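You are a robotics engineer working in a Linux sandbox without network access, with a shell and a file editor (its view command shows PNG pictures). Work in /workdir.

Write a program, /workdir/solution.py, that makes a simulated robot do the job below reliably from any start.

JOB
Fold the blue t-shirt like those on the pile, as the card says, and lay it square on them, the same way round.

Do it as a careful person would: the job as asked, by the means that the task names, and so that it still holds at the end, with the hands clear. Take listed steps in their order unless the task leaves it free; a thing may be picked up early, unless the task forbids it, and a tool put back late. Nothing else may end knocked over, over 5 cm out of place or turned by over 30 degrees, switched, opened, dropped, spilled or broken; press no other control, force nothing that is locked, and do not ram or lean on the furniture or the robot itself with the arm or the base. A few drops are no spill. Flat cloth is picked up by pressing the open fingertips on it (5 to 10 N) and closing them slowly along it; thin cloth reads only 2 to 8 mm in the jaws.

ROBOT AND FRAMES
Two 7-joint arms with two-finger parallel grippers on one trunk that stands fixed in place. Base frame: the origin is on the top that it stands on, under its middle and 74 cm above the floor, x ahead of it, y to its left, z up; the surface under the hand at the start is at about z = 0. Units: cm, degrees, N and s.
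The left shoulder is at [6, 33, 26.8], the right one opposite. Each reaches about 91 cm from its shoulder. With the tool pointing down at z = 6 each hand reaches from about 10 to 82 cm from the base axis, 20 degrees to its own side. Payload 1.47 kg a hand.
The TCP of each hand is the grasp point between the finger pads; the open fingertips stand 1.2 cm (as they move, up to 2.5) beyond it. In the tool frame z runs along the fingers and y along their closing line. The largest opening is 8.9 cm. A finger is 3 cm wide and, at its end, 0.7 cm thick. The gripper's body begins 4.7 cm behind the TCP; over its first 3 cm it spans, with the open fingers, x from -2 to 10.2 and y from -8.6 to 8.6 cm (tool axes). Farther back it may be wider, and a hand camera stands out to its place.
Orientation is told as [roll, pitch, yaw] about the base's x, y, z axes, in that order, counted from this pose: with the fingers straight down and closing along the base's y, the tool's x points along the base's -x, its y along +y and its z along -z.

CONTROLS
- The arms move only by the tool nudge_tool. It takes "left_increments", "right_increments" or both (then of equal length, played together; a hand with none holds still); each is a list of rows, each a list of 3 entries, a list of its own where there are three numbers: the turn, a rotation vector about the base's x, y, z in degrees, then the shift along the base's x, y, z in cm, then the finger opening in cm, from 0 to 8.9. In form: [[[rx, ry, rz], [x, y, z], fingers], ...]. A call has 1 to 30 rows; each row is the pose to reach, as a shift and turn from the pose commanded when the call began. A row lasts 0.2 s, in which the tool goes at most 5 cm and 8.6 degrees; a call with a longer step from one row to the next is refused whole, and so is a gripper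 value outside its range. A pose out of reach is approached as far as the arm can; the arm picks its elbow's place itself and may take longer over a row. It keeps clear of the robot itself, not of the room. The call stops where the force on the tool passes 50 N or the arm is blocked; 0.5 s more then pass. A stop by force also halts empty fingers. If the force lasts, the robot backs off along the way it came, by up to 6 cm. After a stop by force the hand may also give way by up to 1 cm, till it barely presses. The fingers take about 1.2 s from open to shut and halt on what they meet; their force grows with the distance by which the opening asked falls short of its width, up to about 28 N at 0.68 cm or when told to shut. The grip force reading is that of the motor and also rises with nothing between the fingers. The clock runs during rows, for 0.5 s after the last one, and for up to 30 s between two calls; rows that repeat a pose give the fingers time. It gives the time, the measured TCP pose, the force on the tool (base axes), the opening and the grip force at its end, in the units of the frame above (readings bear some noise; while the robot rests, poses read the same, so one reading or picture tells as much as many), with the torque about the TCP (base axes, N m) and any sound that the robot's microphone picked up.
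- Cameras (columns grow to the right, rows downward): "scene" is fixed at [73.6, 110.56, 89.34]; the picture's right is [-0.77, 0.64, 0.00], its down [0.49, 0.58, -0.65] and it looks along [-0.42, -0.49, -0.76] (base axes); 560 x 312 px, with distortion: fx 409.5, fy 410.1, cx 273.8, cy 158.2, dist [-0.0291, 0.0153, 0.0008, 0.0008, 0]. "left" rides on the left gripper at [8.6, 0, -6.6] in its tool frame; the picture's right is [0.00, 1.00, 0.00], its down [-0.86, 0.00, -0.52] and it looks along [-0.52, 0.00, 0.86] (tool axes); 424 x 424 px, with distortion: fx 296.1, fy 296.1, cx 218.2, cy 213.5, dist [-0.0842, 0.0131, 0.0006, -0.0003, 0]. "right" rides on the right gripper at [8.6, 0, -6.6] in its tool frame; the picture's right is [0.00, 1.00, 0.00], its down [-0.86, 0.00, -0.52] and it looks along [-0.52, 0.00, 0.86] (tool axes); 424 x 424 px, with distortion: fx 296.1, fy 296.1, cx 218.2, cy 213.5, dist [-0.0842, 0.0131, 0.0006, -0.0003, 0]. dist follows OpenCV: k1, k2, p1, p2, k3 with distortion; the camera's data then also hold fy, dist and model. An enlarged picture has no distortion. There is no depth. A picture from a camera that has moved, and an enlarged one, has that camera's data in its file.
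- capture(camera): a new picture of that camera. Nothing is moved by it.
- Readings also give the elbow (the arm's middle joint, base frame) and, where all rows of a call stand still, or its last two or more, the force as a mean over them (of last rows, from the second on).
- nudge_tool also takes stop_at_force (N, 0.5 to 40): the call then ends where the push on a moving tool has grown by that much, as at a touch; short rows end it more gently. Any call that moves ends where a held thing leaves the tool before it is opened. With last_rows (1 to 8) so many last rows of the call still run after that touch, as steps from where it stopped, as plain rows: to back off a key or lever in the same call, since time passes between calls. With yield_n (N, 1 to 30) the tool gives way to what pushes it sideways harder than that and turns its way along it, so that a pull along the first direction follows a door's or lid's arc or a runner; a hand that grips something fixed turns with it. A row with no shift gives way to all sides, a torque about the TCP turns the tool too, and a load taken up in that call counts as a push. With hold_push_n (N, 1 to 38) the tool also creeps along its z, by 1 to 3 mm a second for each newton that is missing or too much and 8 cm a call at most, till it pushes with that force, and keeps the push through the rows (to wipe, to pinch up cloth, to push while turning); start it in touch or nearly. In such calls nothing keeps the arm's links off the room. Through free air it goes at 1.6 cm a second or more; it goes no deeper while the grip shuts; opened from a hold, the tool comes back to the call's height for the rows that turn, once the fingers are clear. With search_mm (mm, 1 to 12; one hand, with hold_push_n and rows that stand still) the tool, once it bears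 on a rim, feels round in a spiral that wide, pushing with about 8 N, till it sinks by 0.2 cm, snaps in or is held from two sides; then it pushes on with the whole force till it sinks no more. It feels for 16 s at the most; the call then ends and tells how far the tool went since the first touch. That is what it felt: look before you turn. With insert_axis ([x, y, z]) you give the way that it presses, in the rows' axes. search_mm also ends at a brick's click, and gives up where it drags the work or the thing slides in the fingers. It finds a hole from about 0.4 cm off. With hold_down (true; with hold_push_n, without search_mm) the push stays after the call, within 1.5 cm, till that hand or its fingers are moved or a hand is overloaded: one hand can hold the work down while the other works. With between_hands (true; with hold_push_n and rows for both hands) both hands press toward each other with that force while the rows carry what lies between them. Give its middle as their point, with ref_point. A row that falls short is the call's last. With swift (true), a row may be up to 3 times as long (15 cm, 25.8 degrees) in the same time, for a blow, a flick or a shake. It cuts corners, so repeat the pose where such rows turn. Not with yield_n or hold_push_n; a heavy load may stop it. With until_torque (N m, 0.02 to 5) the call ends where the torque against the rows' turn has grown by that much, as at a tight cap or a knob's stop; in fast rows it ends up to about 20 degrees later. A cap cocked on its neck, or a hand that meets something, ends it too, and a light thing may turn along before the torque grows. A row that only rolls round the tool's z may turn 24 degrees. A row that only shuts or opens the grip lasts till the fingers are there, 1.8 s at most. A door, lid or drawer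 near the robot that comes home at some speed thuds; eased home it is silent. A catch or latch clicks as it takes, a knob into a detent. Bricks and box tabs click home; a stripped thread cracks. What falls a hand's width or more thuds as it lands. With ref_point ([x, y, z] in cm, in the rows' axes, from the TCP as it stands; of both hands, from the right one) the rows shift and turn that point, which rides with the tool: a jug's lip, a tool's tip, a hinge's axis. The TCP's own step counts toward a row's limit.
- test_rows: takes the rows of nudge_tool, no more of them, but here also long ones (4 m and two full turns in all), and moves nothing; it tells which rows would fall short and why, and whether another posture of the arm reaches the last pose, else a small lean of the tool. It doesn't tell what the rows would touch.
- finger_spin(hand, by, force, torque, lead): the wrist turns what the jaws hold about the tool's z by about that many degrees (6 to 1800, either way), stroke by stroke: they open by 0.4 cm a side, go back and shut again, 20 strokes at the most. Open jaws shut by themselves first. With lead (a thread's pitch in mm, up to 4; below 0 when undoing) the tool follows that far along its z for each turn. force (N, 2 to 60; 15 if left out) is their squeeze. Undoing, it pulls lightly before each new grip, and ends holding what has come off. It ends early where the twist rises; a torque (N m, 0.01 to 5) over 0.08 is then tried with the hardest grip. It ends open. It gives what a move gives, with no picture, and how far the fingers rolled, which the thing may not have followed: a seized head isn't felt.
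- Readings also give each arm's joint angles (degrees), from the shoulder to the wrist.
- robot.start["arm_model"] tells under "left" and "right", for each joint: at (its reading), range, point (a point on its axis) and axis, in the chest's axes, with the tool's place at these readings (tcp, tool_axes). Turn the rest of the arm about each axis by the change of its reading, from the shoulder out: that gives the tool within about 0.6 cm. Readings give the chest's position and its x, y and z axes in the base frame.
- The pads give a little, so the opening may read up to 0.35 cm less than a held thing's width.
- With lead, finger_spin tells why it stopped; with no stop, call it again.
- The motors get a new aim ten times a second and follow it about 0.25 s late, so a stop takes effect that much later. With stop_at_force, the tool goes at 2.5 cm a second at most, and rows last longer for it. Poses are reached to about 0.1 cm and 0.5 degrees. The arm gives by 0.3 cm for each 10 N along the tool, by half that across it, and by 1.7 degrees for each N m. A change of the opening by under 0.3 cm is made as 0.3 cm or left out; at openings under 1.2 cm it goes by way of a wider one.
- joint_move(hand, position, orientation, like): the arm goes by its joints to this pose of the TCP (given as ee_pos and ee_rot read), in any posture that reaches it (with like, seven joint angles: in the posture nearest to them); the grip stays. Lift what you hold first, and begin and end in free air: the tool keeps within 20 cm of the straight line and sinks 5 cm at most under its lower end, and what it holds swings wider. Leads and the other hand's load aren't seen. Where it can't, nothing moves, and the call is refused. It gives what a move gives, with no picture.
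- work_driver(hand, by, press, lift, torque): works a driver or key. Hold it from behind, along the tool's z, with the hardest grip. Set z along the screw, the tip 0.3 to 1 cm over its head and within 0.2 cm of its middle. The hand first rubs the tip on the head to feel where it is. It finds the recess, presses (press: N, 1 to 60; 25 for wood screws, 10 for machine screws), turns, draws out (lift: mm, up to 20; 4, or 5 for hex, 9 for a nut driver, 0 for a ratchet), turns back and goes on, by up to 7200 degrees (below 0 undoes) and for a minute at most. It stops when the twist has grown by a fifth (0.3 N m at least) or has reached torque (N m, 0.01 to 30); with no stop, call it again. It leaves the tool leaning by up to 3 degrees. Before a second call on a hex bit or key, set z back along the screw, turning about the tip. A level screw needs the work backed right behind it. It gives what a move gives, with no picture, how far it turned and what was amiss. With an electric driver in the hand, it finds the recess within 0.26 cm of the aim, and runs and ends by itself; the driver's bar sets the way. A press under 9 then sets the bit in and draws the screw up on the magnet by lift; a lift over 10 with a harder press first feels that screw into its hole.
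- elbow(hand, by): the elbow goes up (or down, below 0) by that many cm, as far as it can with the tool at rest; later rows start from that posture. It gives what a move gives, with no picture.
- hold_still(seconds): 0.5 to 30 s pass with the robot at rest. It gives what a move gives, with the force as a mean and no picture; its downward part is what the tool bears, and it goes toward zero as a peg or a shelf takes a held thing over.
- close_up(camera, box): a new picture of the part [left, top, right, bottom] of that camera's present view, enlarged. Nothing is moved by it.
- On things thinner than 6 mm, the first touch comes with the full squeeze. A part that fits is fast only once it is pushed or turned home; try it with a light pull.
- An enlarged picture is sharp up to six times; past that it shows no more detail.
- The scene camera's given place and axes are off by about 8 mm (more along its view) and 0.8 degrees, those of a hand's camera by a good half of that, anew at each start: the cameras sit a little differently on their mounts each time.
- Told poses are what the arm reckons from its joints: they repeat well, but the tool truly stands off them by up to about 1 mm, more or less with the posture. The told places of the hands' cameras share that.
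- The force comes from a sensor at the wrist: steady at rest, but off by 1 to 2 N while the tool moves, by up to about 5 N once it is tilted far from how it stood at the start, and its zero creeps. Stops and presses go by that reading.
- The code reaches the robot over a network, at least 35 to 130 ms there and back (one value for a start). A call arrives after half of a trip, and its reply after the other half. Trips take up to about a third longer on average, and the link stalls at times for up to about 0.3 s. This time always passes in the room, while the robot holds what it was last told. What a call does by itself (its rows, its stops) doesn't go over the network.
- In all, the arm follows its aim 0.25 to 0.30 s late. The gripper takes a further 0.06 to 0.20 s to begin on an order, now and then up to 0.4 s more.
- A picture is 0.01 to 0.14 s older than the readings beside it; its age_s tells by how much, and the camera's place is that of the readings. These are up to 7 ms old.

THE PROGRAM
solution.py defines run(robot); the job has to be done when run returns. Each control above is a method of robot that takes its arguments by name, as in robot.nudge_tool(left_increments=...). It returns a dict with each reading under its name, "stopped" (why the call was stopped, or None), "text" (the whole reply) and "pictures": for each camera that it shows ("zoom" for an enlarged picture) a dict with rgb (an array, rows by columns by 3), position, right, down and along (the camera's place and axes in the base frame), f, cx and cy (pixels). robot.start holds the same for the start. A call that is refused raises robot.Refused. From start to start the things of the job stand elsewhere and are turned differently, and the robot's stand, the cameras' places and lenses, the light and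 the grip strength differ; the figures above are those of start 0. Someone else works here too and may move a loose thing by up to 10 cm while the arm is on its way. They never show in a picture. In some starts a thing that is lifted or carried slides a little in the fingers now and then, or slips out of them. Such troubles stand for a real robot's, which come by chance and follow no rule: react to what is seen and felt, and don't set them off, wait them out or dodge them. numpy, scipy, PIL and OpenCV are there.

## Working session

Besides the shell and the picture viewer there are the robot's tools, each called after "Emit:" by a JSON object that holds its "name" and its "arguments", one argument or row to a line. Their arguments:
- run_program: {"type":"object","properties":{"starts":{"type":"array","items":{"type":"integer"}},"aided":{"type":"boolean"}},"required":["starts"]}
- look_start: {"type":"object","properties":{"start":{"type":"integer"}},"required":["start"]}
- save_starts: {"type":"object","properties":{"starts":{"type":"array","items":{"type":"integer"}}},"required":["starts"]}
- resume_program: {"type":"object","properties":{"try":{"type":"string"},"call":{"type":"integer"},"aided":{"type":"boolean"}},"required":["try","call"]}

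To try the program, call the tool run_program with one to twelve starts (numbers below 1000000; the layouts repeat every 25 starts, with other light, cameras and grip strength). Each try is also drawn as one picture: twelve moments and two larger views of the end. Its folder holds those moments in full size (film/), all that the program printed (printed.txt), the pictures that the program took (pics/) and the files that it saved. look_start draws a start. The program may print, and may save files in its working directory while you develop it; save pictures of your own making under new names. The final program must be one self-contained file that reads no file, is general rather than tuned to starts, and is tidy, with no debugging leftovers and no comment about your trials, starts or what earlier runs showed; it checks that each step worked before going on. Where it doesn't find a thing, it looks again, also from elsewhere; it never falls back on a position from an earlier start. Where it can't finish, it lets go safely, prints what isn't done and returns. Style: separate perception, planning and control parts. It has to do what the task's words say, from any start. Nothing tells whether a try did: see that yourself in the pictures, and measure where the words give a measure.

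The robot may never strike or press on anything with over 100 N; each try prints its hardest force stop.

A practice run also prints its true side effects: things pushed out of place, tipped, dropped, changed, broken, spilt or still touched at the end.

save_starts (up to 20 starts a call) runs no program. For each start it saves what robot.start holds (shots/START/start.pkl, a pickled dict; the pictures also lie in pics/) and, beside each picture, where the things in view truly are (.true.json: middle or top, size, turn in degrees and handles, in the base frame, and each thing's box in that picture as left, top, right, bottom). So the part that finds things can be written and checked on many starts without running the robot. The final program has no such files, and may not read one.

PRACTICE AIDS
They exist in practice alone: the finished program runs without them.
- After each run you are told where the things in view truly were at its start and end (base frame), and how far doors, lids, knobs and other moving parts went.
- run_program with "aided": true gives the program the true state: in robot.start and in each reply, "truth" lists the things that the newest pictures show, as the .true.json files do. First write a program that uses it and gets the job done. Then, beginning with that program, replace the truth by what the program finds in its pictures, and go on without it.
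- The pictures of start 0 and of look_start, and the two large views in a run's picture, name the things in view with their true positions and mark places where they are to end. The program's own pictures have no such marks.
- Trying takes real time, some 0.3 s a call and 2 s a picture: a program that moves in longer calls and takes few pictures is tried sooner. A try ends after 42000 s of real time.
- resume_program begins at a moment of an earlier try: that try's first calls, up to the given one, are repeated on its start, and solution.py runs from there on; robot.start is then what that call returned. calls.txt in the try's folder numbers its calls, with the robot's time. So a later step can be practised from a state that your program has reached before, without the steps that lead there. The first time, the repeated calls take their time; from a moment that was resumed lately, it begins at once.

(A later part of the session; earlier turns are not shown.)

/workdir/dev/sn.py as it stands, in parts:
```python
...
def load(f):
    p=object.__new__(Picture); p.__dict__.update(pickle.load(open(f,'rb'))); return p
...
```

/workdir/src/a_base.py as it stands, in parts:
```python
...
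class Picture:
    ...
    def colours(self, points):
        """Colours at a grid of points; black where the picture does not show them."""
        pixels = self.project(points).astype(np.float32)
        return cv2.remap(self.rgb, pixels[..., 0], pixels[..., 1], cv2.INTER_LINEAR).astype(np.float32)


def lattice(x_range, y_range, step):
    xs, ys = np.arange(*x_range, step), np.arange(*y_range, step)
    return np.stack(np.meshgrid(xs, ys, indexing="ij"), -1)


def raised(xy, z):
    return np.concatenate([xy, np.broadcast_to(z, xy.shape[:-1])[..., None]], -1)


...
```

```bash
cd /workdir && cat src/a_base.py src/c_control.py
```

```text
import numpy as np
import cv2
from scipy import ndimage
from scipy.spatial.transform import Rotation

HANDS = ("left", "right")
UP = np.array([0.0, 0.0, 1.0])
PILE_TOP = 3.9
PILE_HALF = np.array([18.0, 14.0])
PRINT_ON_PILE = np.array([2.1, -0.3])


class Trouble(Exception):
    """A step did not work."""


def unit(v):
    v = np.asarray(v, float)
    return v / (np.linalg.norm(v) + 1e-9)


def heading(degrees):
    return np.array([np.cos(np.radians(degrees)), np.sin(np.radians(degrees))])


def bearing(v):
    return float(np.degrees(np.arctan2(v[1], v[0])))


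def wrap(degrees, period=360.0):
    return (degrees + period / 2) % period - period / 2


def at(xy, z):
    return np.array([xy[0], xy[1], z], float)


def spin(degrees):
    return Rotation.from_euler("z", degrees, degrees=True)


class Placement:
    """A place and a turn in the table's plane."""

    def __init__(self, origin, angle):
        self.origin = np.asarray(origin, float)
        self.angle = float(angle)
        self.axes = np.array([heading(angle), heading(angle + 90)])

    def outer(self, points):
        return np.asarray(points, float) @ self.axes + self.origin

    def inner(self, points):
        return (np.asarray(points, float) - self.origin) @ self.axes.T


# ---------------------------------------------------------------- perception

class Picture:
    """A camera picture with its geometry, turned into the working frame."""

    def __init__(self, data, to_frame):
        self.rgb = np.ascontiguousarray(data["rgb"])
        self.position = to_frame.apply(np.array(data["position"], float))
        self.axes = to_frame.apply(np.array([data["right"], data["down"], data["along"]], float))
        self.focal = np.array([data["f"], data.get("fy", data["f"])], float)
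        self.centre = np.array([data["cx"], data["cy"]], float)
        self.dist = np.array(data.get("dist", np.zeros(5)), float)

    def project(self, points):
        seen = (np.asarray(points, float) - self.position) @ self.axes.T
        depth = np.maximum(seen[..., 2], 1e-3)
        x, y = seen[..., 0] / depth, seen[..., 1] / depth
        r2 = np.minimum(x * x + y * y, 2.0)
        k1, k2, p1, p2, k3 = self.dist
        gain = 1 + r2 * (k1 + r2 * (k2 + r2 * k3))
        bent = np.stack([x * gain + 2 * p1 * x * y + p2 * (r2 + 2 * x * x),
                         y * gain + p1 * (r2 + 2 * y * y) + 2 * p2 * x * y], -1)
        return np.where((r2 < 2.0)[..., None], bent * self.focal + self.centre, -1e4)

    def colours(self, points):
        """Colours at a grid of points; black where the picture does not show them."""
        pixels = self.project(points).astype(np.float32)
        return cv2.remap(self.rgb, pixels[..., 0], pixels[..., 1], cv2.INTER_LINEAR).astype(np.float32)


def lattice(x_range, y_range, step):
    xs, ys = np.arange(*x_range, step), np.arange(*y_range, step)
    return np.stack(np.meshgrid(xs, ys, indexing="ij"), -1)


def raised(xy, z):
    return np.concatenate([xy, np.broadcast_to(z, xy.shape[:-1])[..., None]], -1)


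def blueness(rgb):
    return (rgb[..., 2] - rgb[..., 0]) / (rgb[..., 2] + rgb[..., 0] + 12.0)


def is_blue(rgb):
    return blueness(rgb) > 0.19


def is_yellow(rgb):
    return (blueness(rgb) < -0.3) & (rgb[..., 1] > 0.65 * rgb[..., 0])


def robust_line(t, values, tolerance=0.4):
    """Slope, offset and inlier count of the line that most of the samples lie on."""
    t, values = np.asarray(t, float), np.asarray(values, float)
    if len(t) < 8:
        return 0.0, 0.0, 0
    picks = np.linspace(0, len(t) - 1, min(len(t), 16)).astype(int)
    best = np.zeros(len(t), bool)
    for i in picks:
        for j in picks[picks > i]:
            slope = (values[j] - values[i]) / (t[j] - t[i] + 1e-9)
            near = abs(values - values[i] - slope * (t - t[i])) < tolerance
            if near.sum() > best.sum():
                best = near
    slope, offset = np.polyfit(t[best], values[best], 1)
    return slope, offset, int(best.sum())


def find_prints(rgb, xy, step):
    """Chest prints in a top view: origin on the yellow sign, x toward the lettering under it."""
    blue = is_blue(rgb)
    labels, count = ndimage.label(ndimage.binary_closing(is_yellow(rgb), iterations=2))
    prints = []
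    for index in range(1, count + 1):
        sign = labels == index
        if not 12 < sign.sum() * step ** 2 < 45:
            continue
        middle = xy[sign].mean(0)
        distance = np.linalg.norm(xy - middle, axis=-1)
        ring = (distance > 5) & (distance < 10)
        if blue[ring].mean() < 0.6:
            continue
        cloth = np.median(rgb[ring & blue], axis=0)
        pale = (distance < 10.5) & (rgb[..., 0] > 1.6 * cloth[0]) & (rgb[..., 2] > 1.05 * cloth[2])
        if pale.sum() * step ** 2 < 8:
            continue
        letters = xy[pale]
        normal = np.linalg.eigh(np.cov(letters.T))[1][:, 0]
        prints.append(Placement(middle, bearing(normal * np.sign(normal @ (letters.mean(0) - middle)))))
    return prints


def side_of(picture, frame, outward, span, reach, height):
    """Turn and distance of a straight side of something blue, going outward from the frame's origin."""
    side = Placement(frame.origin, frame.angle + outward)
    grid = lattice(reach, span, 0.15)
    rgb = picture.colours(raised(side.outer(grid), height))
    bare = ~is_blue(rgb)
    first = bare.argmax(0)
    good = bare.any(0) & (first > 0)
    slope, offset, count = robust_line(grid[0, good, 1], grid[first[good], 0, 0], 0.3)
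    return -np.degrees(np.arctan(slope)), offset, count / grid.shape[1]


def find_pile(picture):
    """The top shirt of the pile: origin in its middle, x from the collar to the fold."""
    xy = lattice((-20, 110), (-70, 110), 0.3)
    for mark in find_prints(picture.colours(raised(xy, PILE_TOP)), xy, 0.3):
        rough = Placement(mark.outer(-PRINT_ON_PILE), mark.angle)
        sides = [side_of(picture, rough, 90, (-14, 10), (10, 19), PILE_TOP),
                 side_of(picture, rough, -90, (-10, 14), (10, 19), PILE_TOP),
                 side_of(picture, rough, 0, (-11, 11), (13, 22), PILE_TOP)]
        turns = [turn for turn, _, share in sides if share > 0.5]
        if len(turns) >= 2:
            mark = Placement(mark.origin, mark.angle + np.mean(turns))
            return Placement(mark.outer(-PRINT_ON_PILE), mark.angle)
    return None


def find_edge(picture, pile):
    """The table's edge that runs past the pile's fold: origin on it, x pointing off the table."""
    grid = lattice((5, 45), (-70, 25), 0.25)
    rgb = cv2.GaussianBlur(picture.colours(raised(pile.outer(grid), 0.0)), (0, 0), 1.0)
    light = rgb.sum(-1)
    usable = ndimage.binary_erosion((light > 0) & ~is_blue(rgb), iterations=5)
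    drop = np.where(usable[4:-4], (light[:-8] - light[8:]) / (light[:-8] + light[8:] + 1), 0)
    steep = np.where(drop > 0.22, light[3:-5] - light[5:-3], 0)
    good = steep.max(0) > 0
    slope, offset, count = robust_line(grid[0, good, 1], grid[steep.argmax(0)[good] + 4, 0, 0])
    if count < 60:
        return None
    return Placement(pile.outer([offset, 0]), pile.angle - np.degrees(np.arctan(slope)))


# ------------------------------------------------------------------- control

class Aim:
    """Where a hand's shut fingertips go; yaw is the side that its camera stands out to."""

    def __init__(self, tip=None, yaw=None, opening=None, pitch=None):
        self.tip = None if tip is None else np.asarray(tip, float)
        self.yaw, self.opening, self.pitch = yaw, opening, pitch

    def after(self, last):
        return Aim(*[getattr(last, name) if getattr(self, name) is None else getattr(self, name)
                     for name in ("tip", "yaw", "opening", "pitch")])

    def toward(self, other, share):
        return Aim(*[(1 - share) * getattr(self, name) + share * getattr(other, name)
                     for name in ("tip", "yaw", "opening", "pitch")])


class Arms:
    """Both arms, moved by their fingertips in the working frame."""

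    FINGER = 2.5
    HAND_LENGTH = 27.2
    WRIST_OFFSET = 7.6
    WRIST_RANGE = (19.0, 62.5)
    TRUNK_CLEARANCE = 15.0
    WIDE = 8.9

    def __init__(self, robot):
        self.robot = robot
        self.state = robot.start
        self.model = robot.start["arm_model"]
        self.aims = {}
        self.set_frame(0.0)

    def set_frame(self, angle):
        for aim in self.aims.values():
            aim.tip = spin(self.angle - angle).apply(aim.tip)
            aim.yaw += self.angle - angle
        self.angle = angle
        self.to_base = spin(angle)
        chest = np.array(self.state["chest position"])
        self.shoulders = {hand: spin(-angle).apply(chest + self.model[hand]["point"][0]) for hand in HANDS}

    def call(self, name, **arguments):
        try:
            reply = getattr(self.robot, name)(**arguments)
        except self.robot.Refused as refusal:
            raise Trouble(f"{name} was refused: {refusal}")
        if "left_ee_pos" in reply:
            self.state = reply
        return reply

    def picture(self, camera):
        return Picture(self.call("capture", camera=camera)["pictures"][camera], self.to_base.inv())

    def close_up(self, camera, box):
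        reply = self.call("close_up", camera=camera, box=[int(v) for v in box])
        return Picture(reply["pictures"]["zoom"], self.to_base.inv())

    def measured(self, hand):
        return (np.array(self.state[hand + "_ee_pos"], float),
                Rotation.from_euler("xyz", self.state[hand + "_ee_rot"], degrees=True))

    def tip(self, hand):
        position, turn = self.measured(hand)
        return self.to_base.inv().apply(position - self.FINGER * turn.apply(UP))

    def force(self, hand):
        return self.to_base.inv().apply(self.state[hand + "_wrist_force"])

    def holds(self, hand):
        return 0.09 < self.state[hand + "_opening"] < 3.0

    def azimuth(self, hand, xy):
        return bearing(self.to_base.apply(at(xy, 0) - self.shoulders[hand])) - self.angle

    def leaning(self, hand, aim):
        """The hand's turn: as asked, but leaning as far as the arm's reach and the trunk demand."""
        turn = spin(aim.yaw + 180) * Rotation.from_euler("y", aim.pitch, degrees=True)
        ahead = at(heading(-self.angle), 0)
        crowding = np.clip((self.TRUNK_CLEARANCE - aim.tip @ ahead) / self.HAND_LENGTH, 0, 0.7)
        turn = Rotation.from_rotvec(np.cross(UP, ahead) * np.arcsin(crowding)) * turn
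        offset = aim.tip - self.shoulders[hand]
        hinge = np.cross(unit(at(offset, 0)), UP)
        angles = np.radians(np.arange(-40, 110, 0.5))
        backs = Rotation.from_rotvec(angles[:, None] * hinge).apply(turn.apply(UP))
        wrists = offset + self.HAND_LENGTH * backs + self.WRIST_OFFSET * np.cross(hinge, backs)
        stretch = np.linalg.norm(wrists, axis=1)
        excess = np.maximum(0, np.maximum(self.WRIST_RANGE[0] - stretch, stretch - self.WRIST_RANGE[1]))
        excess += np.maximum(0, 12.0 - wrists @ unit(at(offset, 0)))
        return Rotation.from_rotvec(angles[np.argmin(excess + 5.0 * abs(angles))] * hinge) * turn

    def pose(self, hand, aim):
        turn = self.to_base * self.leaning(hand, aim)
        return self.to_base.apply(aim.tip) + self.FINGER * turn.apply(UP), turn

    def swing(self, hand, aim):
        """Take an empty hand there by its joints, elbow up and wrist in the middle of its range."""
        position, turn = self.pose(hand, aim)
        sense = np.sign(self.model[hand]["axis"][0][2])
        azimuth = self.azimuth(hand, aim.tip)
        like = [sense * (azimuth + self.angle), -15, 0, 90, 0, 80, sense * wrap(azimuth - aim.yaw)]
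        self.call("joint_move", hand=hand, position=position.tolist(),
                  orientation=turn.as_euler("xyz", degrees=True).tolist(), like=[float(q) for q in like])
        self.aims[hand] = aim

    def leg(self, starts, goals, speed, least_rows):
        """Poses from the starts to the goals, one a row, within the limits of a row."""
        longest = max(np.linalg.norm(goals[hand].tip - starts[hand].tip) for hand in goals)
        count = max(least_rows, int(np.ceil(longest / (0.2 * speed))))

        def poses(share):
            aims = {hand: starts[hand].toward(goals[hand], share) for hand in goals}
            return {hand: (*self.pose(hand, aim), aim.opening) for hand, aim in aims.items()}

        rows, last = [], poses(0.0)
        for index in range(1, count + 1):
            following = poses(index / count)
            turns = {hand: (following[hand][1] * last[hand][1].inv()).as_rotvec() for hand in goals}
            parts = int(np.ceil(max(max(np.linalg.norm(following[hand][0] - last[hand][0]) / 4.8,
                                        np.degrees(np.linalg.norm(turns[hand])) / 8.0, 0.1) for hand in goals)))
            for share in np.arange(1, parts + 1) / parts:
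                rows.append({hand: ((1 - share) * last[hand][0] + share * following[hand][0],
                                    Rotation.from_rotvec(share * turns[hand]) * last[hand][1],
                                    following[hand][2]) for hand in goals})
            last = following
        return rows

    def move(self, *stations, **options):
        """Go through the stations: dicts of an Aim for each hand that moves, with speed (cm/s) or rows."""
        hands = [hand for hand in HANDS if any(hand in station for station in stations)]
        aims, rows = {hand: self.aims[hand] for hand in hands}, []
        for station in stations:
            goals = {hand: station.get(hand, Aim()).after(aims[hand]) for hand in hands}
            rows += self.leg(aims, goals, station.get("speed", 22.0), station.get("rows", 1))
            aims = goals
        origins = {hand: self.measured(hand) for hand in hands}
        rows = self.lead_in(origins, rows[0]) + rows
        for first in range(0, len(rows), 30):
            batch = rows[first:first + 30]
            increments = {hand + "_increments": [
                [(row[hand][1] * origins[hand][1].inv()).as_rotvec(degrees=True).tolist(),
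                 (row[hand][0] - origins[hand][0]).tolist(), float(np.clip(row[hand][2], 0, self.WIDE))]
                for row in batch] for hand in hands}
            stopped = self.call("nudge_tool", **increments, **options)["stopped"]
            origins = batch[-1]
            if stopped:
                break
        for hand in hands:
            astray = stopped or np.linalg.norm(self.tip(hand) - aims[hand].tip) > 1.5
            self.aims[hand] = Aim(self.tip(hand)).after(aims[hand]) if astray else aims[hand]
        return stopped

    @staticmethod
    def lead_in(origins, row):
        """Rows that bridge the gap if the hands stand too far from the first row."""
        turns = {hand: (row[hand][1] * turn.inv()).as_rotvec() for hand, (_, turn) in origins.items()}
        parts = int(np.ceil(max(max(np.linalg.norm(row[hand][0] - origins[hand][0]) / 4.98,
                                    np.degrees(np.linalg.norm(turns[hand])) / 8.55) for hand in origins)))
        return [{hand: (position + (row[hand][0] - position) * index / parts,
                        Rotation.from_rotvec(turns[hand] * index / parts) * turn, row[hand][2])
                 for hand, (position, turn) in origins.items()} for index in range(1, parts)]
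```

```bash
cd /workdir && cat dev/dbg.py dev/job0.py dev/e4.py dev/sn.py
```

```text
# ---- development only
import time, pickle, json, os, traceback
np.set_printoptions(precision=1,suppress=True,linewidth=200)
def log(*a): print(*a,file=open('log.txt','a'))
_call=Arms.call
def _dcall(s,name,**k):
    t=time.time(); s.n=getattr(s,'n',0)+1
    try: r=_call(s,name,**k)
    except Trouble as e:
        log(f'#{s.n} REFUSED',e); raise
    for th in r.get('truth') or []:
        if th['name']=='blue t-shirt': s.T=th
    if name in('capture','close_up'):
        log(f"#{s.n} {name} {k.get('camera')}")
    else:
        extra=[l for l in r['text'].split('\n') if 'reach' in l or 'short' in l or 'sound' in l or 'heard' in l]
        log(f"#{s.n} {name[:5]} real {time.time()-t:.0f} t={s.state['clock']}",*[f"| {h[0]} {s.tip(h)} F{s.force(h)} o{s.state[h+'_opening']} q{[int(q) for q in s.state[h+'_joint angles']]}" for h in HANDS if h+'_increments' in k or k.get('hand')==h],(r.get('stopped') or '')[:110],*extra)
    s.hist=getattr(s,'hist',{}); s.hist[s.n]=None
    return r
Arms.call=_dcall
def truth(arms,tag=''):
    T=getattr(arms,'T',None)
    if T is None: return None
    P=arms.to_base.inv().apply(np.array(T['own_corners']+[T['neck']]))
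    log('TRUTH',tag,*P,'open',T['lies_open'],'top',T['top_z'],{k:v for k,v in T.items() if k not in('name','centre','corners','top_z','own_corners','lies_open','neck','box')})
    return P
def snap(tag,pic):
    n=len([f for f in os.listdir('.') if f.startswith('snap')])
    pickle.dump({**pic.__dict__},open(f'snap{n:02d}_{tag}.pkl','wb'))
RESUME=None
def ckpt(job,tag):
    a=job.arms
    def enc(o):
        if isinstance(o,(Aim,Placement,Picture)): return ('@'+type(o).__name__,dict(o.__dict__))
        if isinstance(o,dict): return {k:enc(v) for k,v in o.items()}
        if isinstance(o,list): return [enc(v) for v in o]
        if type(o).__name__ in globals() and hasattr(o,'__dict__'): return ('@'+type(o).__name__,enc(o.__dict__))
        return o
    d=dict(angle=a.angle,aims=a.aims,job={k:v for k,v in job.__dict__.items() if k!='arms'},tag=tag,n=a.n)
    pickle.dump(enc(d),open(f'ck_{a.n:03d}_{tag}.pkl','wb')); log('CKPT',tag,a.n)
def restore(job):
    import base64,zlib
    def dec(o):
        if isinstance(o,tuple) and len(o)==2 and isinstance(o[0],str) and o[0][0]=='@':
            x=object.__new__(globals()[o[0][1:]]); x.__dict__.update(dec(o[1])); return x
        if isinstance(o,dict): return {k:dec(v) for k,v in o.items()}
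        if isinstance(o,list): return [dec(v) for v in o]
        return o
    d=dec(pickle.loads(zlib.decompress(base64.b64decode(RESUME))))
    job.arms.set_frame(d['angle']); job.arms.aims=d['aims']; job.__dict__.update(d['job']); job.arms.n=d['n']
    return d['tag']
class Job:
    def __init__(s,robot): s.arms=Arms(robot)
    def survey(s):
        a=s.arms
        a.swing('right',Aim([32,-40,35],0,8.9,0))
        a.swing('left',Aim([37,40,58],15,8.9,31))
        pic=a.picture('left'); pile=find_pile(pic); edge=find_edge(pic,pile)
        F=Placement([0,0],edge.angle); a.set_frame(edge.angle)
        s.Xe=F.inner(edge.origin)[0]; s.pile=Placement(F.inner(pile.origin),pile.angle-edge.angle); s.Yp=s.pile.origin[1]-14.5
        s.Y0=6 if edge.angle<-20 else s.Yp-68
        log('site',edge.angle,s.Xe,s.pile.origin,s.pile.angle,s.Y0)
    def floor(s,xy):
        return PILE_TOP if (abs(s.pile.inner(xy[:2]))<PILE_HALF+1.5).all() else 0.
    def park(s):
        a=s.arms
        return Aim(a.to_base.inv().apply([36,-42,35]),45,8.9,0)
    def top(s,tag,park=True):
        a=s.arms
        st={'left':Aim([s.Xe-20,s.Y0+36,58],0,8.9,18)}
        if park: st['right']=s.park()
        a.move(st)
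        p=a.picture('left'); snap(tag,p)
        for c in (at(s.pile.origin,3),[s.Xe-20,s.Y0+18,0]):
            u=np.clip(p.project(c),110,314); snap(tag+'z',a.close_up('left',[*(u-110),*(u+110)]))
        return truth(a,tag)
    def pinch(s,spots,opening=3.5,force=4):
        a=s.arms
        a.move({h:Aim(at(p,16),y,opening,0) for h,(p,y) in spots.items()},{h:Aim(at(p,s.floor(p)+1.5)) for h,(p,y) in spots.items()})
        for h,(p,y) in spots.items():
            a.move({h:Aim(at(p,-0.3)),'speed':2.5},stop_at_force=force)
        a.move({h:Aim(a.aims[h].tip-0.08*UP) for h in spots},{h:Aim(opening=0) for h in spots})
    def release(s,hands):
        a=s.arms
        a.move({h:Aim(opening=3.5) for h in hands},{h:Aim(a.aims[h].tip+12*UP) for h in hands})
def run(robot):
    j=Job(robot); a=j.arms; j.survey(); Xe,Y0,Yp=j.Xe,j.Y0,j.Yp
    P=j.top('ref')
    k=complex(*(P[3]-P[2])[:2])/(16+9.1j); k/=abs(k)
    first=(42.4+16.8j) if (a.angle<-20 and Yp<55) else (22.5+5.2j)
    z=(first-(27.2+8.9j))*k+complex(*P[2][:2]); tip=np.array([z.real,z.imag])
    for rnd in range(2):
        a.move({'left':Aim([Xe-24,Yp+18,42],75,8.9,15)})
        j.pinch({'right':(tip,90)})
        a.move({'right':Aim(at(tip,20))},{'right':Aim([Xe-20,Yp-10,80])},{'right':Aim([Xe-17,Yp-38,50]),'speed':18})
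        snap('tail',a.picture('left')); P=truth(a,'tail'); a.picture('scene')
        held=np.argmax(P[:4,2]); i=np.argmax(P[:4,1]-3*P[:4,2]); log('held',held,'tail',i)
        t=P[i,:2]+1.5*unit(a.tip('right')[:2]-P[i,:2])
        j.pinch({'left':(t,75)})
        ckpt(j,'diag')
        span=74 if np.linalg.norm(P[held]-a.tip('right'))<5 else 54
        a.move({'left':Aim(at(t,20))},{'left':Aim([Xe-4,Y0-2+span,52],90),'right':Aim([Xe-4,Y0-2,52],90)})
        a.move({'left':Aim([Xe-4,Y0-2+span+12,52],90),'speed':2.5},stop_at_force=1.5)
        a.picture('scene'); a.picture('left'); truth(a,'taut')
        yl=a.tip('left')[1]-1
        a.move({'left':Aim([Xe-40,yl,24]),'right':Aim([max(Xe-40,8),Y0-2,24])},{'left':Aim([Xe-36,yl,7]),'right':Aim([max(Xe-36,14),Y0,4])})
        j.release(HANDS)
        P=j.top('diag')
        if i>1: return
        opp=int(np.argmax(P[2:4,0]))+2
        log('next',opp)
        tip=P[opp,:2]+[-1.5,0]
        if i==0: break
    ckpt(j,'diaglaid')
    t=P[i,:2]+[0.5,-1.5]
    j.pinch({'left':(t,90),'right':(tip,90)})
    a.move({'left':Aim(at(t,25)),'right':Aim(at(tip,35))},{'left':Aim([Xe-15,Y0+45,60]),'right':Aim([Xe-5,Y0-5,73])},{'left':Aim([Xe+5,Y0+42,60]),'right':Aim([Xe+12,Y0-9,73])})
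    a.picture('scene'); truth(a,'hang')
    a.move({'left':Aim([Xe+7,Y0+61,35]),'right':Aim([Xe+7,Y0+9,47])},{'left':Aim([Xe-40,Y0+61,20]),'right':Aim([Xe-40,Y0+9,32])})
    a.picture('scene'); snap('hold',a.picture('left')); truth(a,'drag')
    a.move({'left':Aim([Xe-40,Y0+61,12]),'right':Aim([Xe-40,Y0+9,22])},{'left':Aim([Xe-32,Y0+61,6]),'right':Aim([Xe-20,Y0+9,3])})
    j.release(HANDS)
    P=j.top('side'); ckpt(j,'side')
import sys,glob,pickle; sys.path[:0]=['/workdir/dev','/workdir/src']
from a_base import *; from mont import mont
def load(f):
    p=object.__new__(Picture); p.__dict__.update(pickle.load(open(f,'rb'))); return p
def bgr(p): return np.ascontiguousarray(p.rgb[...,::-1])
if __name__=='__main__':
    fs=[f for g in sys.argv[2:] for f in sorted(glob.glob(g))]
    mont([bgr(load(f)) if f.endswith('pkl') else cv2.imread(f) for f in fs],int(sys.argv[1]),'/workdir/v/a.png',[f.split('start')[-1].replace('snap','').replace('pics/','')[:-4] for f in fs])
```

```bash
cd /workdir && ls runs runs/008_*0/ && python dev/sn.py 5 'runs/008_*start0/snap*.pkl' 'runs/008_*start0/pics/*scene.png'; cat runs/008_*start0/log.txt | cut -c1-260
```

```text
runs:
003_start1
004_start1
005_start0
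005_start10
005_start11
005_start19
005_start23
005_start3
005_start4
005_start5
006_start0
006_start11
006_start15
006_start19
006_start23
006_start4
007_start0
007_start10
007_start13
007_start15
007_start18
007_start19
007_start22
007_start23
007_start3
007_start31
007_start36
007_start8
008_start0
008_start10
008_start13
008_start19
008_start23
008_start6

runs/008_start0/:
calls.txt
ck_018_diag.pkl
ck_028_diaglaid.pkl
ck_043_side.pkl
film
film.png
log.txt
pics
printed.txt
snap00_ref.pkl
snap01_refz.pkl
snap02_refz.pkl
snap03_tail.pkl
snap04_diag.pkl
snap05_diagz.pkl
snap06_diagz.pkl
snap07_hold.pkl
snap08_side.pkl
snap09_sidez.pkl
snap10_sidez.pkl
solution.py

runs/008_start10/:
calls.txt
ck_018_diag.pkl
film
film.png
log.txt
pics
printed.txt
snap00_ref.pkl
snap01_refz.pkl
snap02_refz.pkl
snap03_tail.pkl
snap04_diag.pkl
snap05_diagz.pkl
snap06_diagz.pkl
solution.py
#1 joint real 2 t=3.4 | r [ 32. -40.  35.] F[ 0.3 -0.1 -0.5] o8.88 q[19, -43, -20, 126, -13, 95, 2] 
#2 joint real 2 t=7.1 | l [37. 40. 58.] F[ 0.2 -0.2 -0.2] o8.88 q[-12, -36, 0, 94, -1, 92, 2] 
#3 capture left
site 0.2915878102673348 62.26449085411202 [40.4 70.4] -5.41146980825328 -12.146717208203341
#4 nudge real 1 t=9.4 | l [42.3 23.8 58. ] F[ 0.1 -0.3 -0.5] o8.88 q[-7, -15, 16, 72, 1, 105, 10] | r [ 35.8 -42.1  35. ] F[ 0.1 -0.3  0. ] o8.88 q[34, -39, -32, 119, -19, 94, -39] 
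#5 capture left
#6 close_up left
#7 close_up left
TRUTH ref [37.4 38.8  0.3] [40.7 34.6  0.2] [27.7 32.4  0.1] [27.7 50.8  0.1] [33.8 39.1  0.9] open 0.13 top 11.4 {}
#8 nudge real 2 t=13.4 | l [38.3 73.9 42.1] F[ 0.1 -0.3 -0.3] o8.88 q[-32, -1, -16, 86, -7, 80, 26] 
#9 nudge real 7 t=18.2 | r [28.6 26.5  1.6] F[ 0.1 -0.   0.4] o3.45 q[66, 44, 4, 83, -4, 51, -18] 
#10 nudge real 20 t=19.8 | r [28.5 26.4  0.3] F[0.  0.  1.7] o3.45 q[66, 46, 4, 83, -3, 50, -18] stopped in row 4 (right hand): the force on the tool changed by as much as was asked; the commanded pose now l
#11 nudge real 27 t=21.4 | r [28.6 26.4  0.4] F[ 0.4 -0.2  3.6] o0.55 q[66, 46, 4, 83, -4, 50, -18] 
#12 nudge real 100 t=27.0 | r [39.7 42.3 69.1] F[ 1.9 -2.1 -2.6] o0.53 q[64, 49, 6, 23, -7, 13, -21]  right hand out of reach, approached as far as the arm can: row 23 (row 23: the arm is stretched; short by 2.9 cm and 1.0 degrees)
#13 nudge real 40 t=29.6 | r [41.8 25.  50.2] F[ 1.5 -0.4 -1.6] o0.47 q[51, 16, 8, 62, 0, 63, -29] 
#14 capture left
TRUTH tail [40.3 39.9  0.4] [37.5 20.7 14.9] [40.5 23.6 43.5] [49.4 30.5  0.1] [38.1 29.2 22.4] open 0.08 top 52.7 {}
#15 capture scene
held 2 tail 0
#16 nudge real 67 t=34.1 | l [40.5 38.5  1.4] F[-0.3 -0.2 -0.3] o3.45 q[-16, 0, 7, 154, 0, 25, 66] 
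#17 nudge real 25 t=35.7 | l [40.5 38.4  0.2] F[-0.1 -0.1  1.2] o3.48 q[-16, 2, 7, 153, 0, 23, 65] stopped in row 4 (left hand): the force on the tool changed by as much as was asked; the commanded pose now li
#18 nudge real 91 t=41.5 | l [40.5 38.4  0.2] F[-0.4 -0.1  2.9] o0.4 q[-16, 2, 7, 154, -1, 23, 67] 
CKPT diag 18
#19 nudge real 58 t=45.3 | l [58.2 39.8 51.9] F[-0.  -1.2 -1.1] o0.35 q[-14, 10, 8, 55, -1, 99, 83] | r [ 58.2 -14.2  52. ] F[ 0.9  0.2 -0.4] o0.47 q[22, 11, -3, 55, 0, 93, -70] 
#20 nudge real 56 t=49.7 | l [58.3 48.4 52.1] F[-0.3 -2.  -0.7] o0.35 q[-20, 11, 4, 54, 0, 96, 73] stopped in row 19 (left hand): the force on the tool changed by as much as was asked; the commanded pose now l
#21 capture scene
#22 capture left
TRUTH taut [58.1 50.1 52.9] [54.9 22.3 34.1] [ 58.5 -13.1  41.9] [60.4 27.7 12.2] [58.3 19.7 47.4] open 0.15 top 54.0 {}
#23 nudge real 71 t=54.0 | l [26.3 47.4  7. ] F[-0.4 -0.3 -0.4] o0.35 q[-27, -32, -9, 169, -7, 43, 60] | r [ 26.3 -12.2   4.1] F[ 0.1 -0.4 -0.1] o0.47 q[31, -16, 16, 164, 8, 31, -50] 
#24 nudge real 15 t=55.5 | l [26.3 47.4 19. ] F[-0.  -0.1 -0.5] o3.48 q[-27, -47, -7, 156, -5, 70, 59] | r [ 26.2 -12.1  15.9] F[ 0.3 -0.4 -0.3] o3.48 q[32, -33, 12, 154, 8, 59, -51] 
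#25 nudge real 5 t=60.5 | l [42.3 23.9 58. ] F[ 0.2 -0.4 -0.1] o8.88 q[3, -15, 10, 72, -1, 105, 12] | r [ 35.8 -42.2  35.2] F[ 0.6 -0.1 -0.4] o8.88 q[5, -32, -15, 120, -8, 90, -52] 
#26 capture left
#27 close_up left
#28 close_up left
TRUTH diag [28.6 50.   1.8] [15.3 22.4  0.4] [ 22.  -13.5   0.1] [47.6 27.8  1.5] [26.1 20.1  5. ] open 0.28 top 5.7 {}
next 3
CKPT diaglaid 28
#29 nudge real 11 t=66.3 | l [29.  48.4  1.5] F[ 0.1 -0.1  0. ] o3.52 q[-26, -13, -9, 168, -4, 24, 59] | r [46.1 27.9  1.5] F[ 0.7 -0.8 -0.5] o3.48 q[47, 62, 17, 54, -18, 58, -26] 
#30 nudge real 14 t=68.0 | l [29.2 48.5 -0. ] F[-0.  -0.3  0.6] o3.52 q[-25, -8, -9, 167, -3, 20, 58] stopped in row 4 (left hand): the force on the tool changed by as much as was asked; the commanded pose now li
#31 nudge real 12 t=69.4 | r [46.2 27.8  0.5] F[ 0.8 -0.1  1.6] o3.48 q[47, 64, 17, 54, -18, 57, -26] stopped in row 4 (right hand): the force on the tool changed by as much as was asked; the commanded pose now l
#32 nudge real 57 t=75.2 | l [29.2 48.5 -0. ] F[-1.2 -0.5  3.7] o0.33 q[-25, -8, -9, 167, -3, 20, 58] | r [46.2 27.8  0.5] F[ 0.3 -0.4  1.3] o0.4 q[48, 63, 17, 54, -18, 57, -26] 
#33 nudge real 64 t=82.0 | l [67.2 29.8 59.9] F[-0.2 -1.5 -0.4] o0.33 q[-11, 11, 18, 53, -5, 77, 94] | r [ 74.3 -21.1  72.9] F[ 1.3 -0.4  0.9] o0.45 q[5, 13, 5, 55, -2, 37, -79] 
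#34 capture scene
TRUTH hang [65.8 31.4 61.6] [62.  27.5 19.8] [ 74.  -16.4   4.8] [ 74.4 -21.   73. ] [ 66.4 -23.2  38.5] open 0.13 top 74.1 {}
#35 nudge real 45 t=87.1 | l [22.2 48.9 20. ] F[-0.2 -1.  -0.2] o0.33 q[-39, -52, -4, 158, -3, 74, 49] | r [22.2 -3.2 32. ] F[ 0.6  0.4 -0.8] o0.35 q[32, -29, 21, 123, 10, 84, -39] 
#36 capture scene
#37 capture left
TRUTH drag [22.2 50.3 22.2] [45.  52.9  0.2] [63.1  5.1 -5.7] [22.3 -3.  31.7] [ 34.5 -11.4   1.7] open 0.6 top 33.1 {}
#38 nudge real 31 t=90.6 | l [30.3 48.9  6. ] F[-0.1 -1.4 -0.6] o0.33 q[-33, -20, 0, 164, 0, 36, 56] | r [42.4 -3.3  2.9] F[ 0.2  0.6 -0.3] o0.4 q[22, 17, 16, 127, -8, 36, -44] 
#39 nudge real 11 t=92.8 | l [30.4 48.9 17.9] F[-0.2 -0.2 -0.3] o3.52 q[-33, -35, 0, 152, 0, 63, 57] | r [42.2 -3.1 15. ] F[ 0.5 -0.6 -0.3] o3.48 q[20, 4, 19, 121, -1, 54, -49] 
#40 nudge real 2 t=95.9 | l [42.2 23.8 58. ] F[-0.3 -0.4 -0.3] o8.88 q[-3, -16, 14, 72, 0, 105, 11] | r [ 35.7 -42.3  35.1] F[ 0.3 -0.4 -0.1] o8.88 q[-2, -31, -10, 121, -5, 89, -56] 
#41 capture left
#42 close_up left
#43 close_up left
TRUTH side [30.8 50.6  0.8] [45.  53.   0.2] [63.8  5.2 -5.5] [44.5 -3.1  1.7] [ 35.  -12.5   0.2] open 0.62 top 4.6 {}
CKPT side 43
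```

View /workdir/v/a.png

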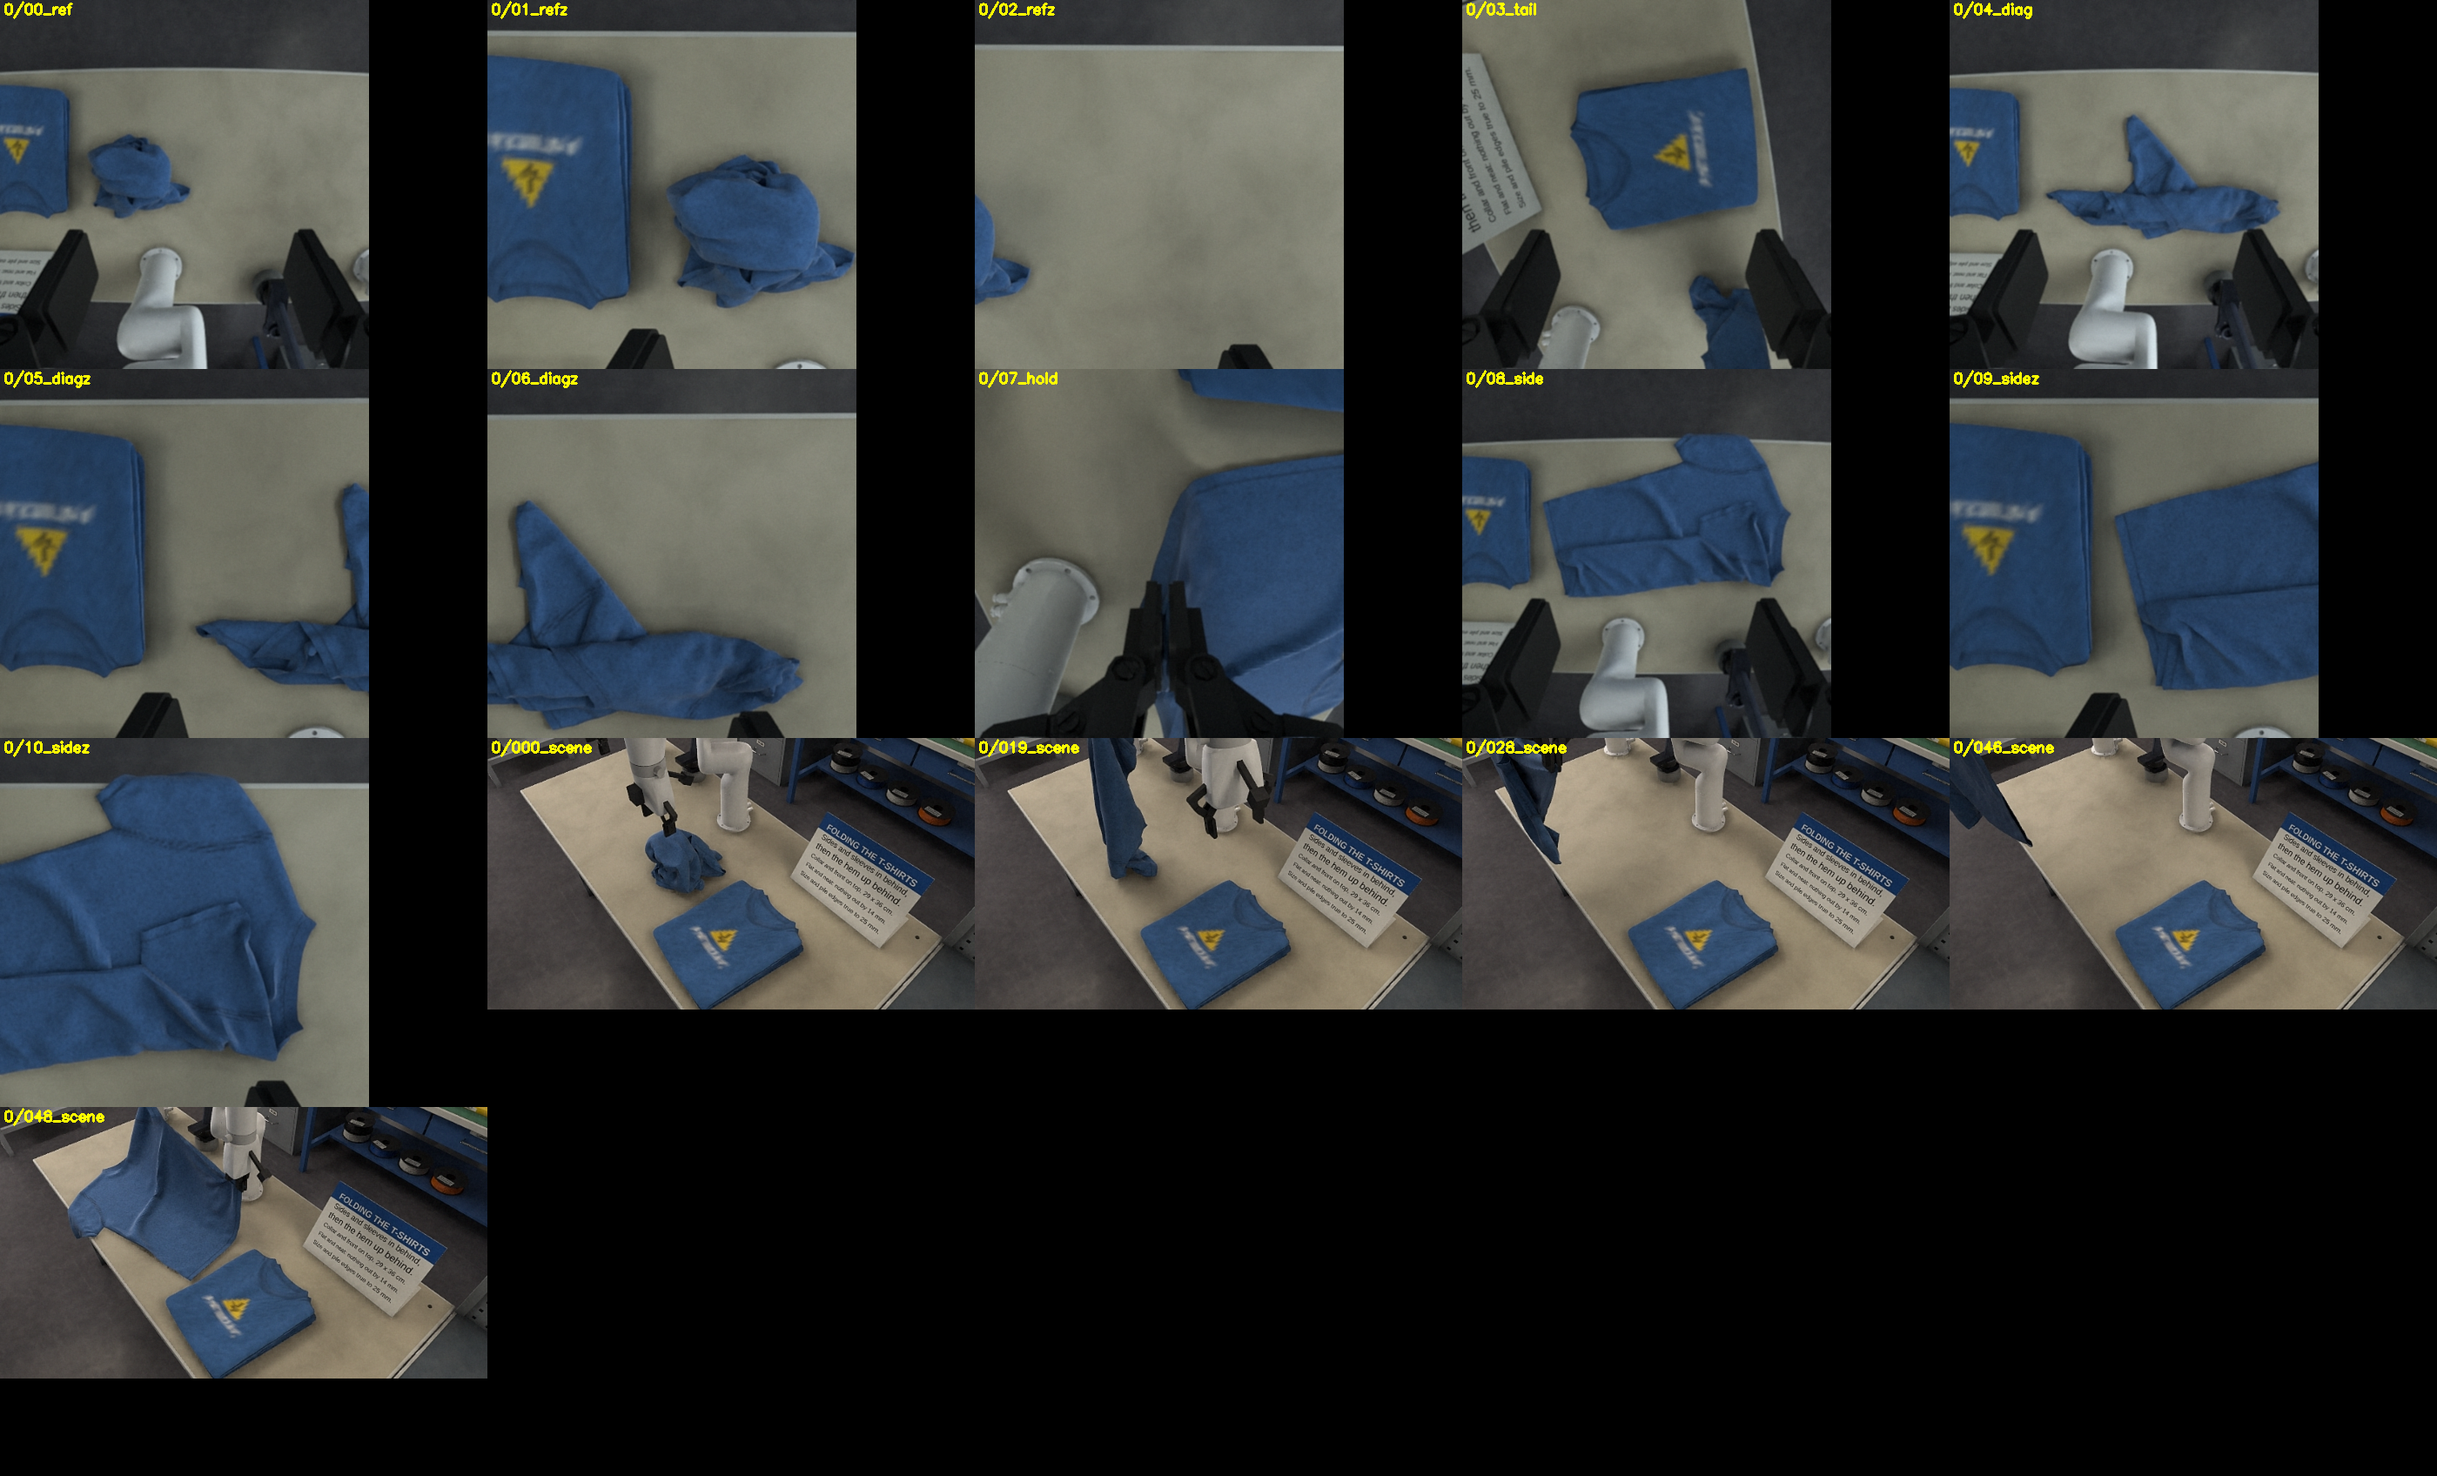

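View /workdir/start0/pics/000_scene.png

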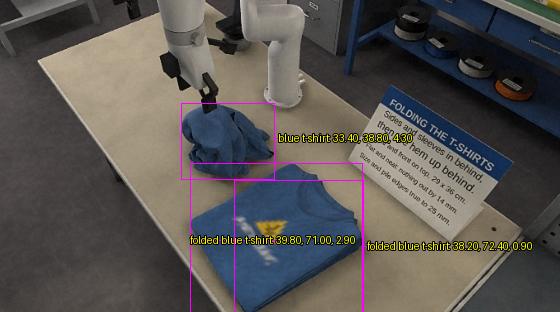

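```bash
cd /workdir && cat > dev/rect.py <<'EOF'
import sys,glob; sys.path[:0]=['/workdir/dev','/workdir/src']
from sn import *
def rect(ps,xr,yr,step=0.125,z=0.5,grid=10,gain=1.6):
    xy=lattice(xr,yr,step); out=None
    for p in ps:
        c=p.colours(raised(xy,z))
        if out is None: out=c
        else:
            m=ndimage.binary_erosion(c.sum(-1)>0,iterations=3); out[m]=c[m]
    im=np.ascontiguousarray(np.clip(out*gain,0,255).astype(np.uint8)[...,::-1])
    if grid:
        for x in range(int(np.ceil(xr[0]/grid))*grid,int(xr[1]),grid):
            cv2.putText(im,str(x),(0,int((x-xr[0])/step)+4),0,0.4,(0,255,255))
            for y in range(int(np.ceil(yr[0]/grid))*grid,int(yr[1]),grid):
                cv2.drawMarker(im,(int((y-yr[0])/step),int((x-xr[0])/step)),(0,0,255),0,5)
                cv2.putText(im,str(y),(int((y-yr[0])/step)-8,10),0,0.4,(0,255,255))
    return im
EOF
python - <<'EOF'
import sys; sys.path[:0]=['/workdir/dev']
from rect import *
a=rect([load(f) for f in sorted(glob.glob('runs/008_start0/snap*side*'))],(12,72),(-20,60),0.1)
fs=sorted(glob.glob('runs/008_start23/snap*diag*')); print(fs)
b=rect([load(f) for f in fs[:3]],(5,65),(-42,50),0.1)
cv2.imwrite('v/a.png',np.hstack([a,b]))
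EOF
grep TRUTH runs/008_start23/log.txt runs/008_start13/log.txt runs/008_start19/log.txt| cut -c1-220; ls runs/008_*/ck*
```

```text
['runs/008_start23/snap04_diag.pkl', 'runs/008_start23/snap05_diagz.pkl', 'runs/008_start23/snap06_diagz.pkl']
runs/008_start23/log.txt:TRUTH ref [37.6 17.6  0.3] [42.1 14.7  0.2] [30.5  8.3  0.1] [24.6 25.8  0.1] [34.1 16.8  0.9] open 0.13 top 11.4 {}
runs/008_start23/log.txt:TRUTH tail [37.4  1.7  0.2] [41.4 -8.3 13.2] [41.8 -6.4 42.1] [40.8 11.1  0.1] [28.5 -5.2 21. ] open 0.08 top 52.7 {}
runs/008_start23/log.txt:TRUTH taut [52.8  5.2  7.5] [ 54.5 -35.5  14.6] [ 54.8 -37.   43.2] [52.7 22.8 51.4] [50.8 -8.8 33.1] open 0.1 top 54.9 {}
runs/008_start23/log.txt:TRUTH diag [45.2  4.8  0.3] [ 34.3 -36.3   0.2] [ 20.7 -36.2   0.7] [21.1 23.2  0.9] [11.3 -7.6  0.3] open 0.42 top 7.7 {}
runs/008_start13/log.txt:TRUTH ref [11.3 25.4  0.2] [14.5 21.1  0.2] [ 1.5 18.8  0.1] [ 1.6 37.2  0.1] [ 7.8 25.6  0.9] open 0.13 top 11.4 {}
runs/008_start13/log.txt:TRUTH tail [19.6 26.7  0.1] [ 6.8 37.6  0.1] [24.5 30.   0.1] [11.2 19.6  6. ] [14.6 16.   1.3] open 0.15 top 14.5 {}
runs/008_start13/log.txt:TRUTH taut [29.4 74.5 14.6] [33.6 72.1 50.3] [30.1 73.3  7.6] [32.2 42.5  0.3] [37.6 68.6 -4.5] open 0.15 top 55.1 {}
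runs/008_start13/log.txt:TRUTH diag [18.9 72.7  4.1] [ 2.  70.9  6.2] [29.5 74.3  0.4] [32.7 42.2  0.3] [ 37.5  70.1 -10.6] open 0.3 top 11.1 {}
runs/008_start13/log.txt:TRUTH tail [18.2 20.1  0.5] [11.4 46.8  0.4] [23.3 28.   0.1] [19.9 14.1 49.8] [15.7 12.3 14. ] open 0.18 top 51.2 {}
runs/008_start13/log.txt:TRUTH taut [30.5 47.7 16.6] [33.2 85.  40.3] [33.6 64.1 15.2] [32.8  4.2 51.8] [33.5 29.4 23.7] open 0.11 top 53.2 {}
runs/008_start13/log.txt:TRUTH diag [14.4 50.5  0.2] [-2.5 78.7  3.7] [20.8 63.9  4.1] [15.3  8.3  1. ] [12.2 29.9  0.2] open 0.38 top 8.2 {}
runs/008_start13/log.txt:TRUTH hang [21.1 56.8 15.2] [19.5 55.1 54.6] [30.3 10.  67.2] [28.2 16.9  0.1] [26.6  2.7 33.1] open 0.1 top 68.6 {}
runs/008_start13/log.txt:TRUTH drag [28.4 67.9  4.4] [-3.8 67.1 17.9] [-2.8 15.8 31.5] [11.8 18.4  0.1] [ 5.5 13.6  0.5] open 0.47 top 33.3 {}
runs/008_start13/log.txt:TRUTH side [27.6 68.2  4.7] [14.2 54.7  4.5] [17.4 14.2  2. ] [12.  17.8  0.1] [ 7.2 11.9  0.2] open 0.43 top 7.2 {}
runs/008_start19/log.txt:TRUTH ref [15.4 39.6  0.3] [18.2 34.9  0.2] [ 5.  34.3  0.1] [ 7.3 52.6  0.1] [12.  40.4  0.9] open 0.13 top 11.4 {}
runs/008_start19/log.txt:TRUTH tail [13.3 48.6  0.2] [14.7 29.6 10. ] [16.3 31.2 39.3] [23.7 40.3  0.1] [13.1 36.8 17.9] open 0.1 top 50.6 {}
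runs/008_start19/log.txt:TRUTH taut [31.4 67.6 52.3] [28.6 43.8 41.2] [31.2  5.3 41.3] [32.7 45.4 10.3] [33.2 38.1 46. ] open 0.15 top 53.8 {}
runs/008_start19/log.txt:TRUTH diag [-1.4 67.4  0.6] [-0.1 42.6  1.3] [10.5  5.6  0.1] [20.9 45.8  2.3] [ 6.2 38.5  6.1] open 0.24 top 6.3 {}
runs/008_start19/log.txt:TRUTH hang [17.4 54.5 55.3] [16.8 54.5 13.4] [30.4  8.3  0.4] [28.8  8.6 66.6] [32.8  7.4 31.7] open 0.11 top 67.6 {}
runs/008_start19/log.txt:TRUTH drag [-4.6 68.5 20.4] [11.9 64.2  0.2] [20.4 14.8  0.1] [-4.2 15.5 31.8] [ 9.7 10.9  0.9] open 0.41 top 32.8 {}
runs/008_start19/log.txt:TRUTH side [ 5.7 68.1  0.2] [11.9 64.2  0.2] [20.4 14.9  0.1] [15.6 16.3  2.7] [10.3 11.2  0.2] open 0.41 top 4.5 {}
runs/008_start0/ck_018_diag.pkl
runs/008_start0/ck_028_diaglaid.pkl
runs/008_start0/ck_043_side.pkl
runs/008_start10/ck_018_diag.pkl
runs/008_start13/ck_017_diag.pkl
runs/008_start13/ck_038_diag.pkl
runs/008_start13/ck_048_diaglaid.pkl
runs/008_start13/ck_063_side.pkl
runs/008_start19/ck_018_diag.pkl
runs/008_start19/ck_028_diaglaid.pkl
runs/008_start19/ck_043_side.pkl
runs/008_start23/ck_018_diag.pkl
runs/008_start6/ck_018_diag.pkl
```

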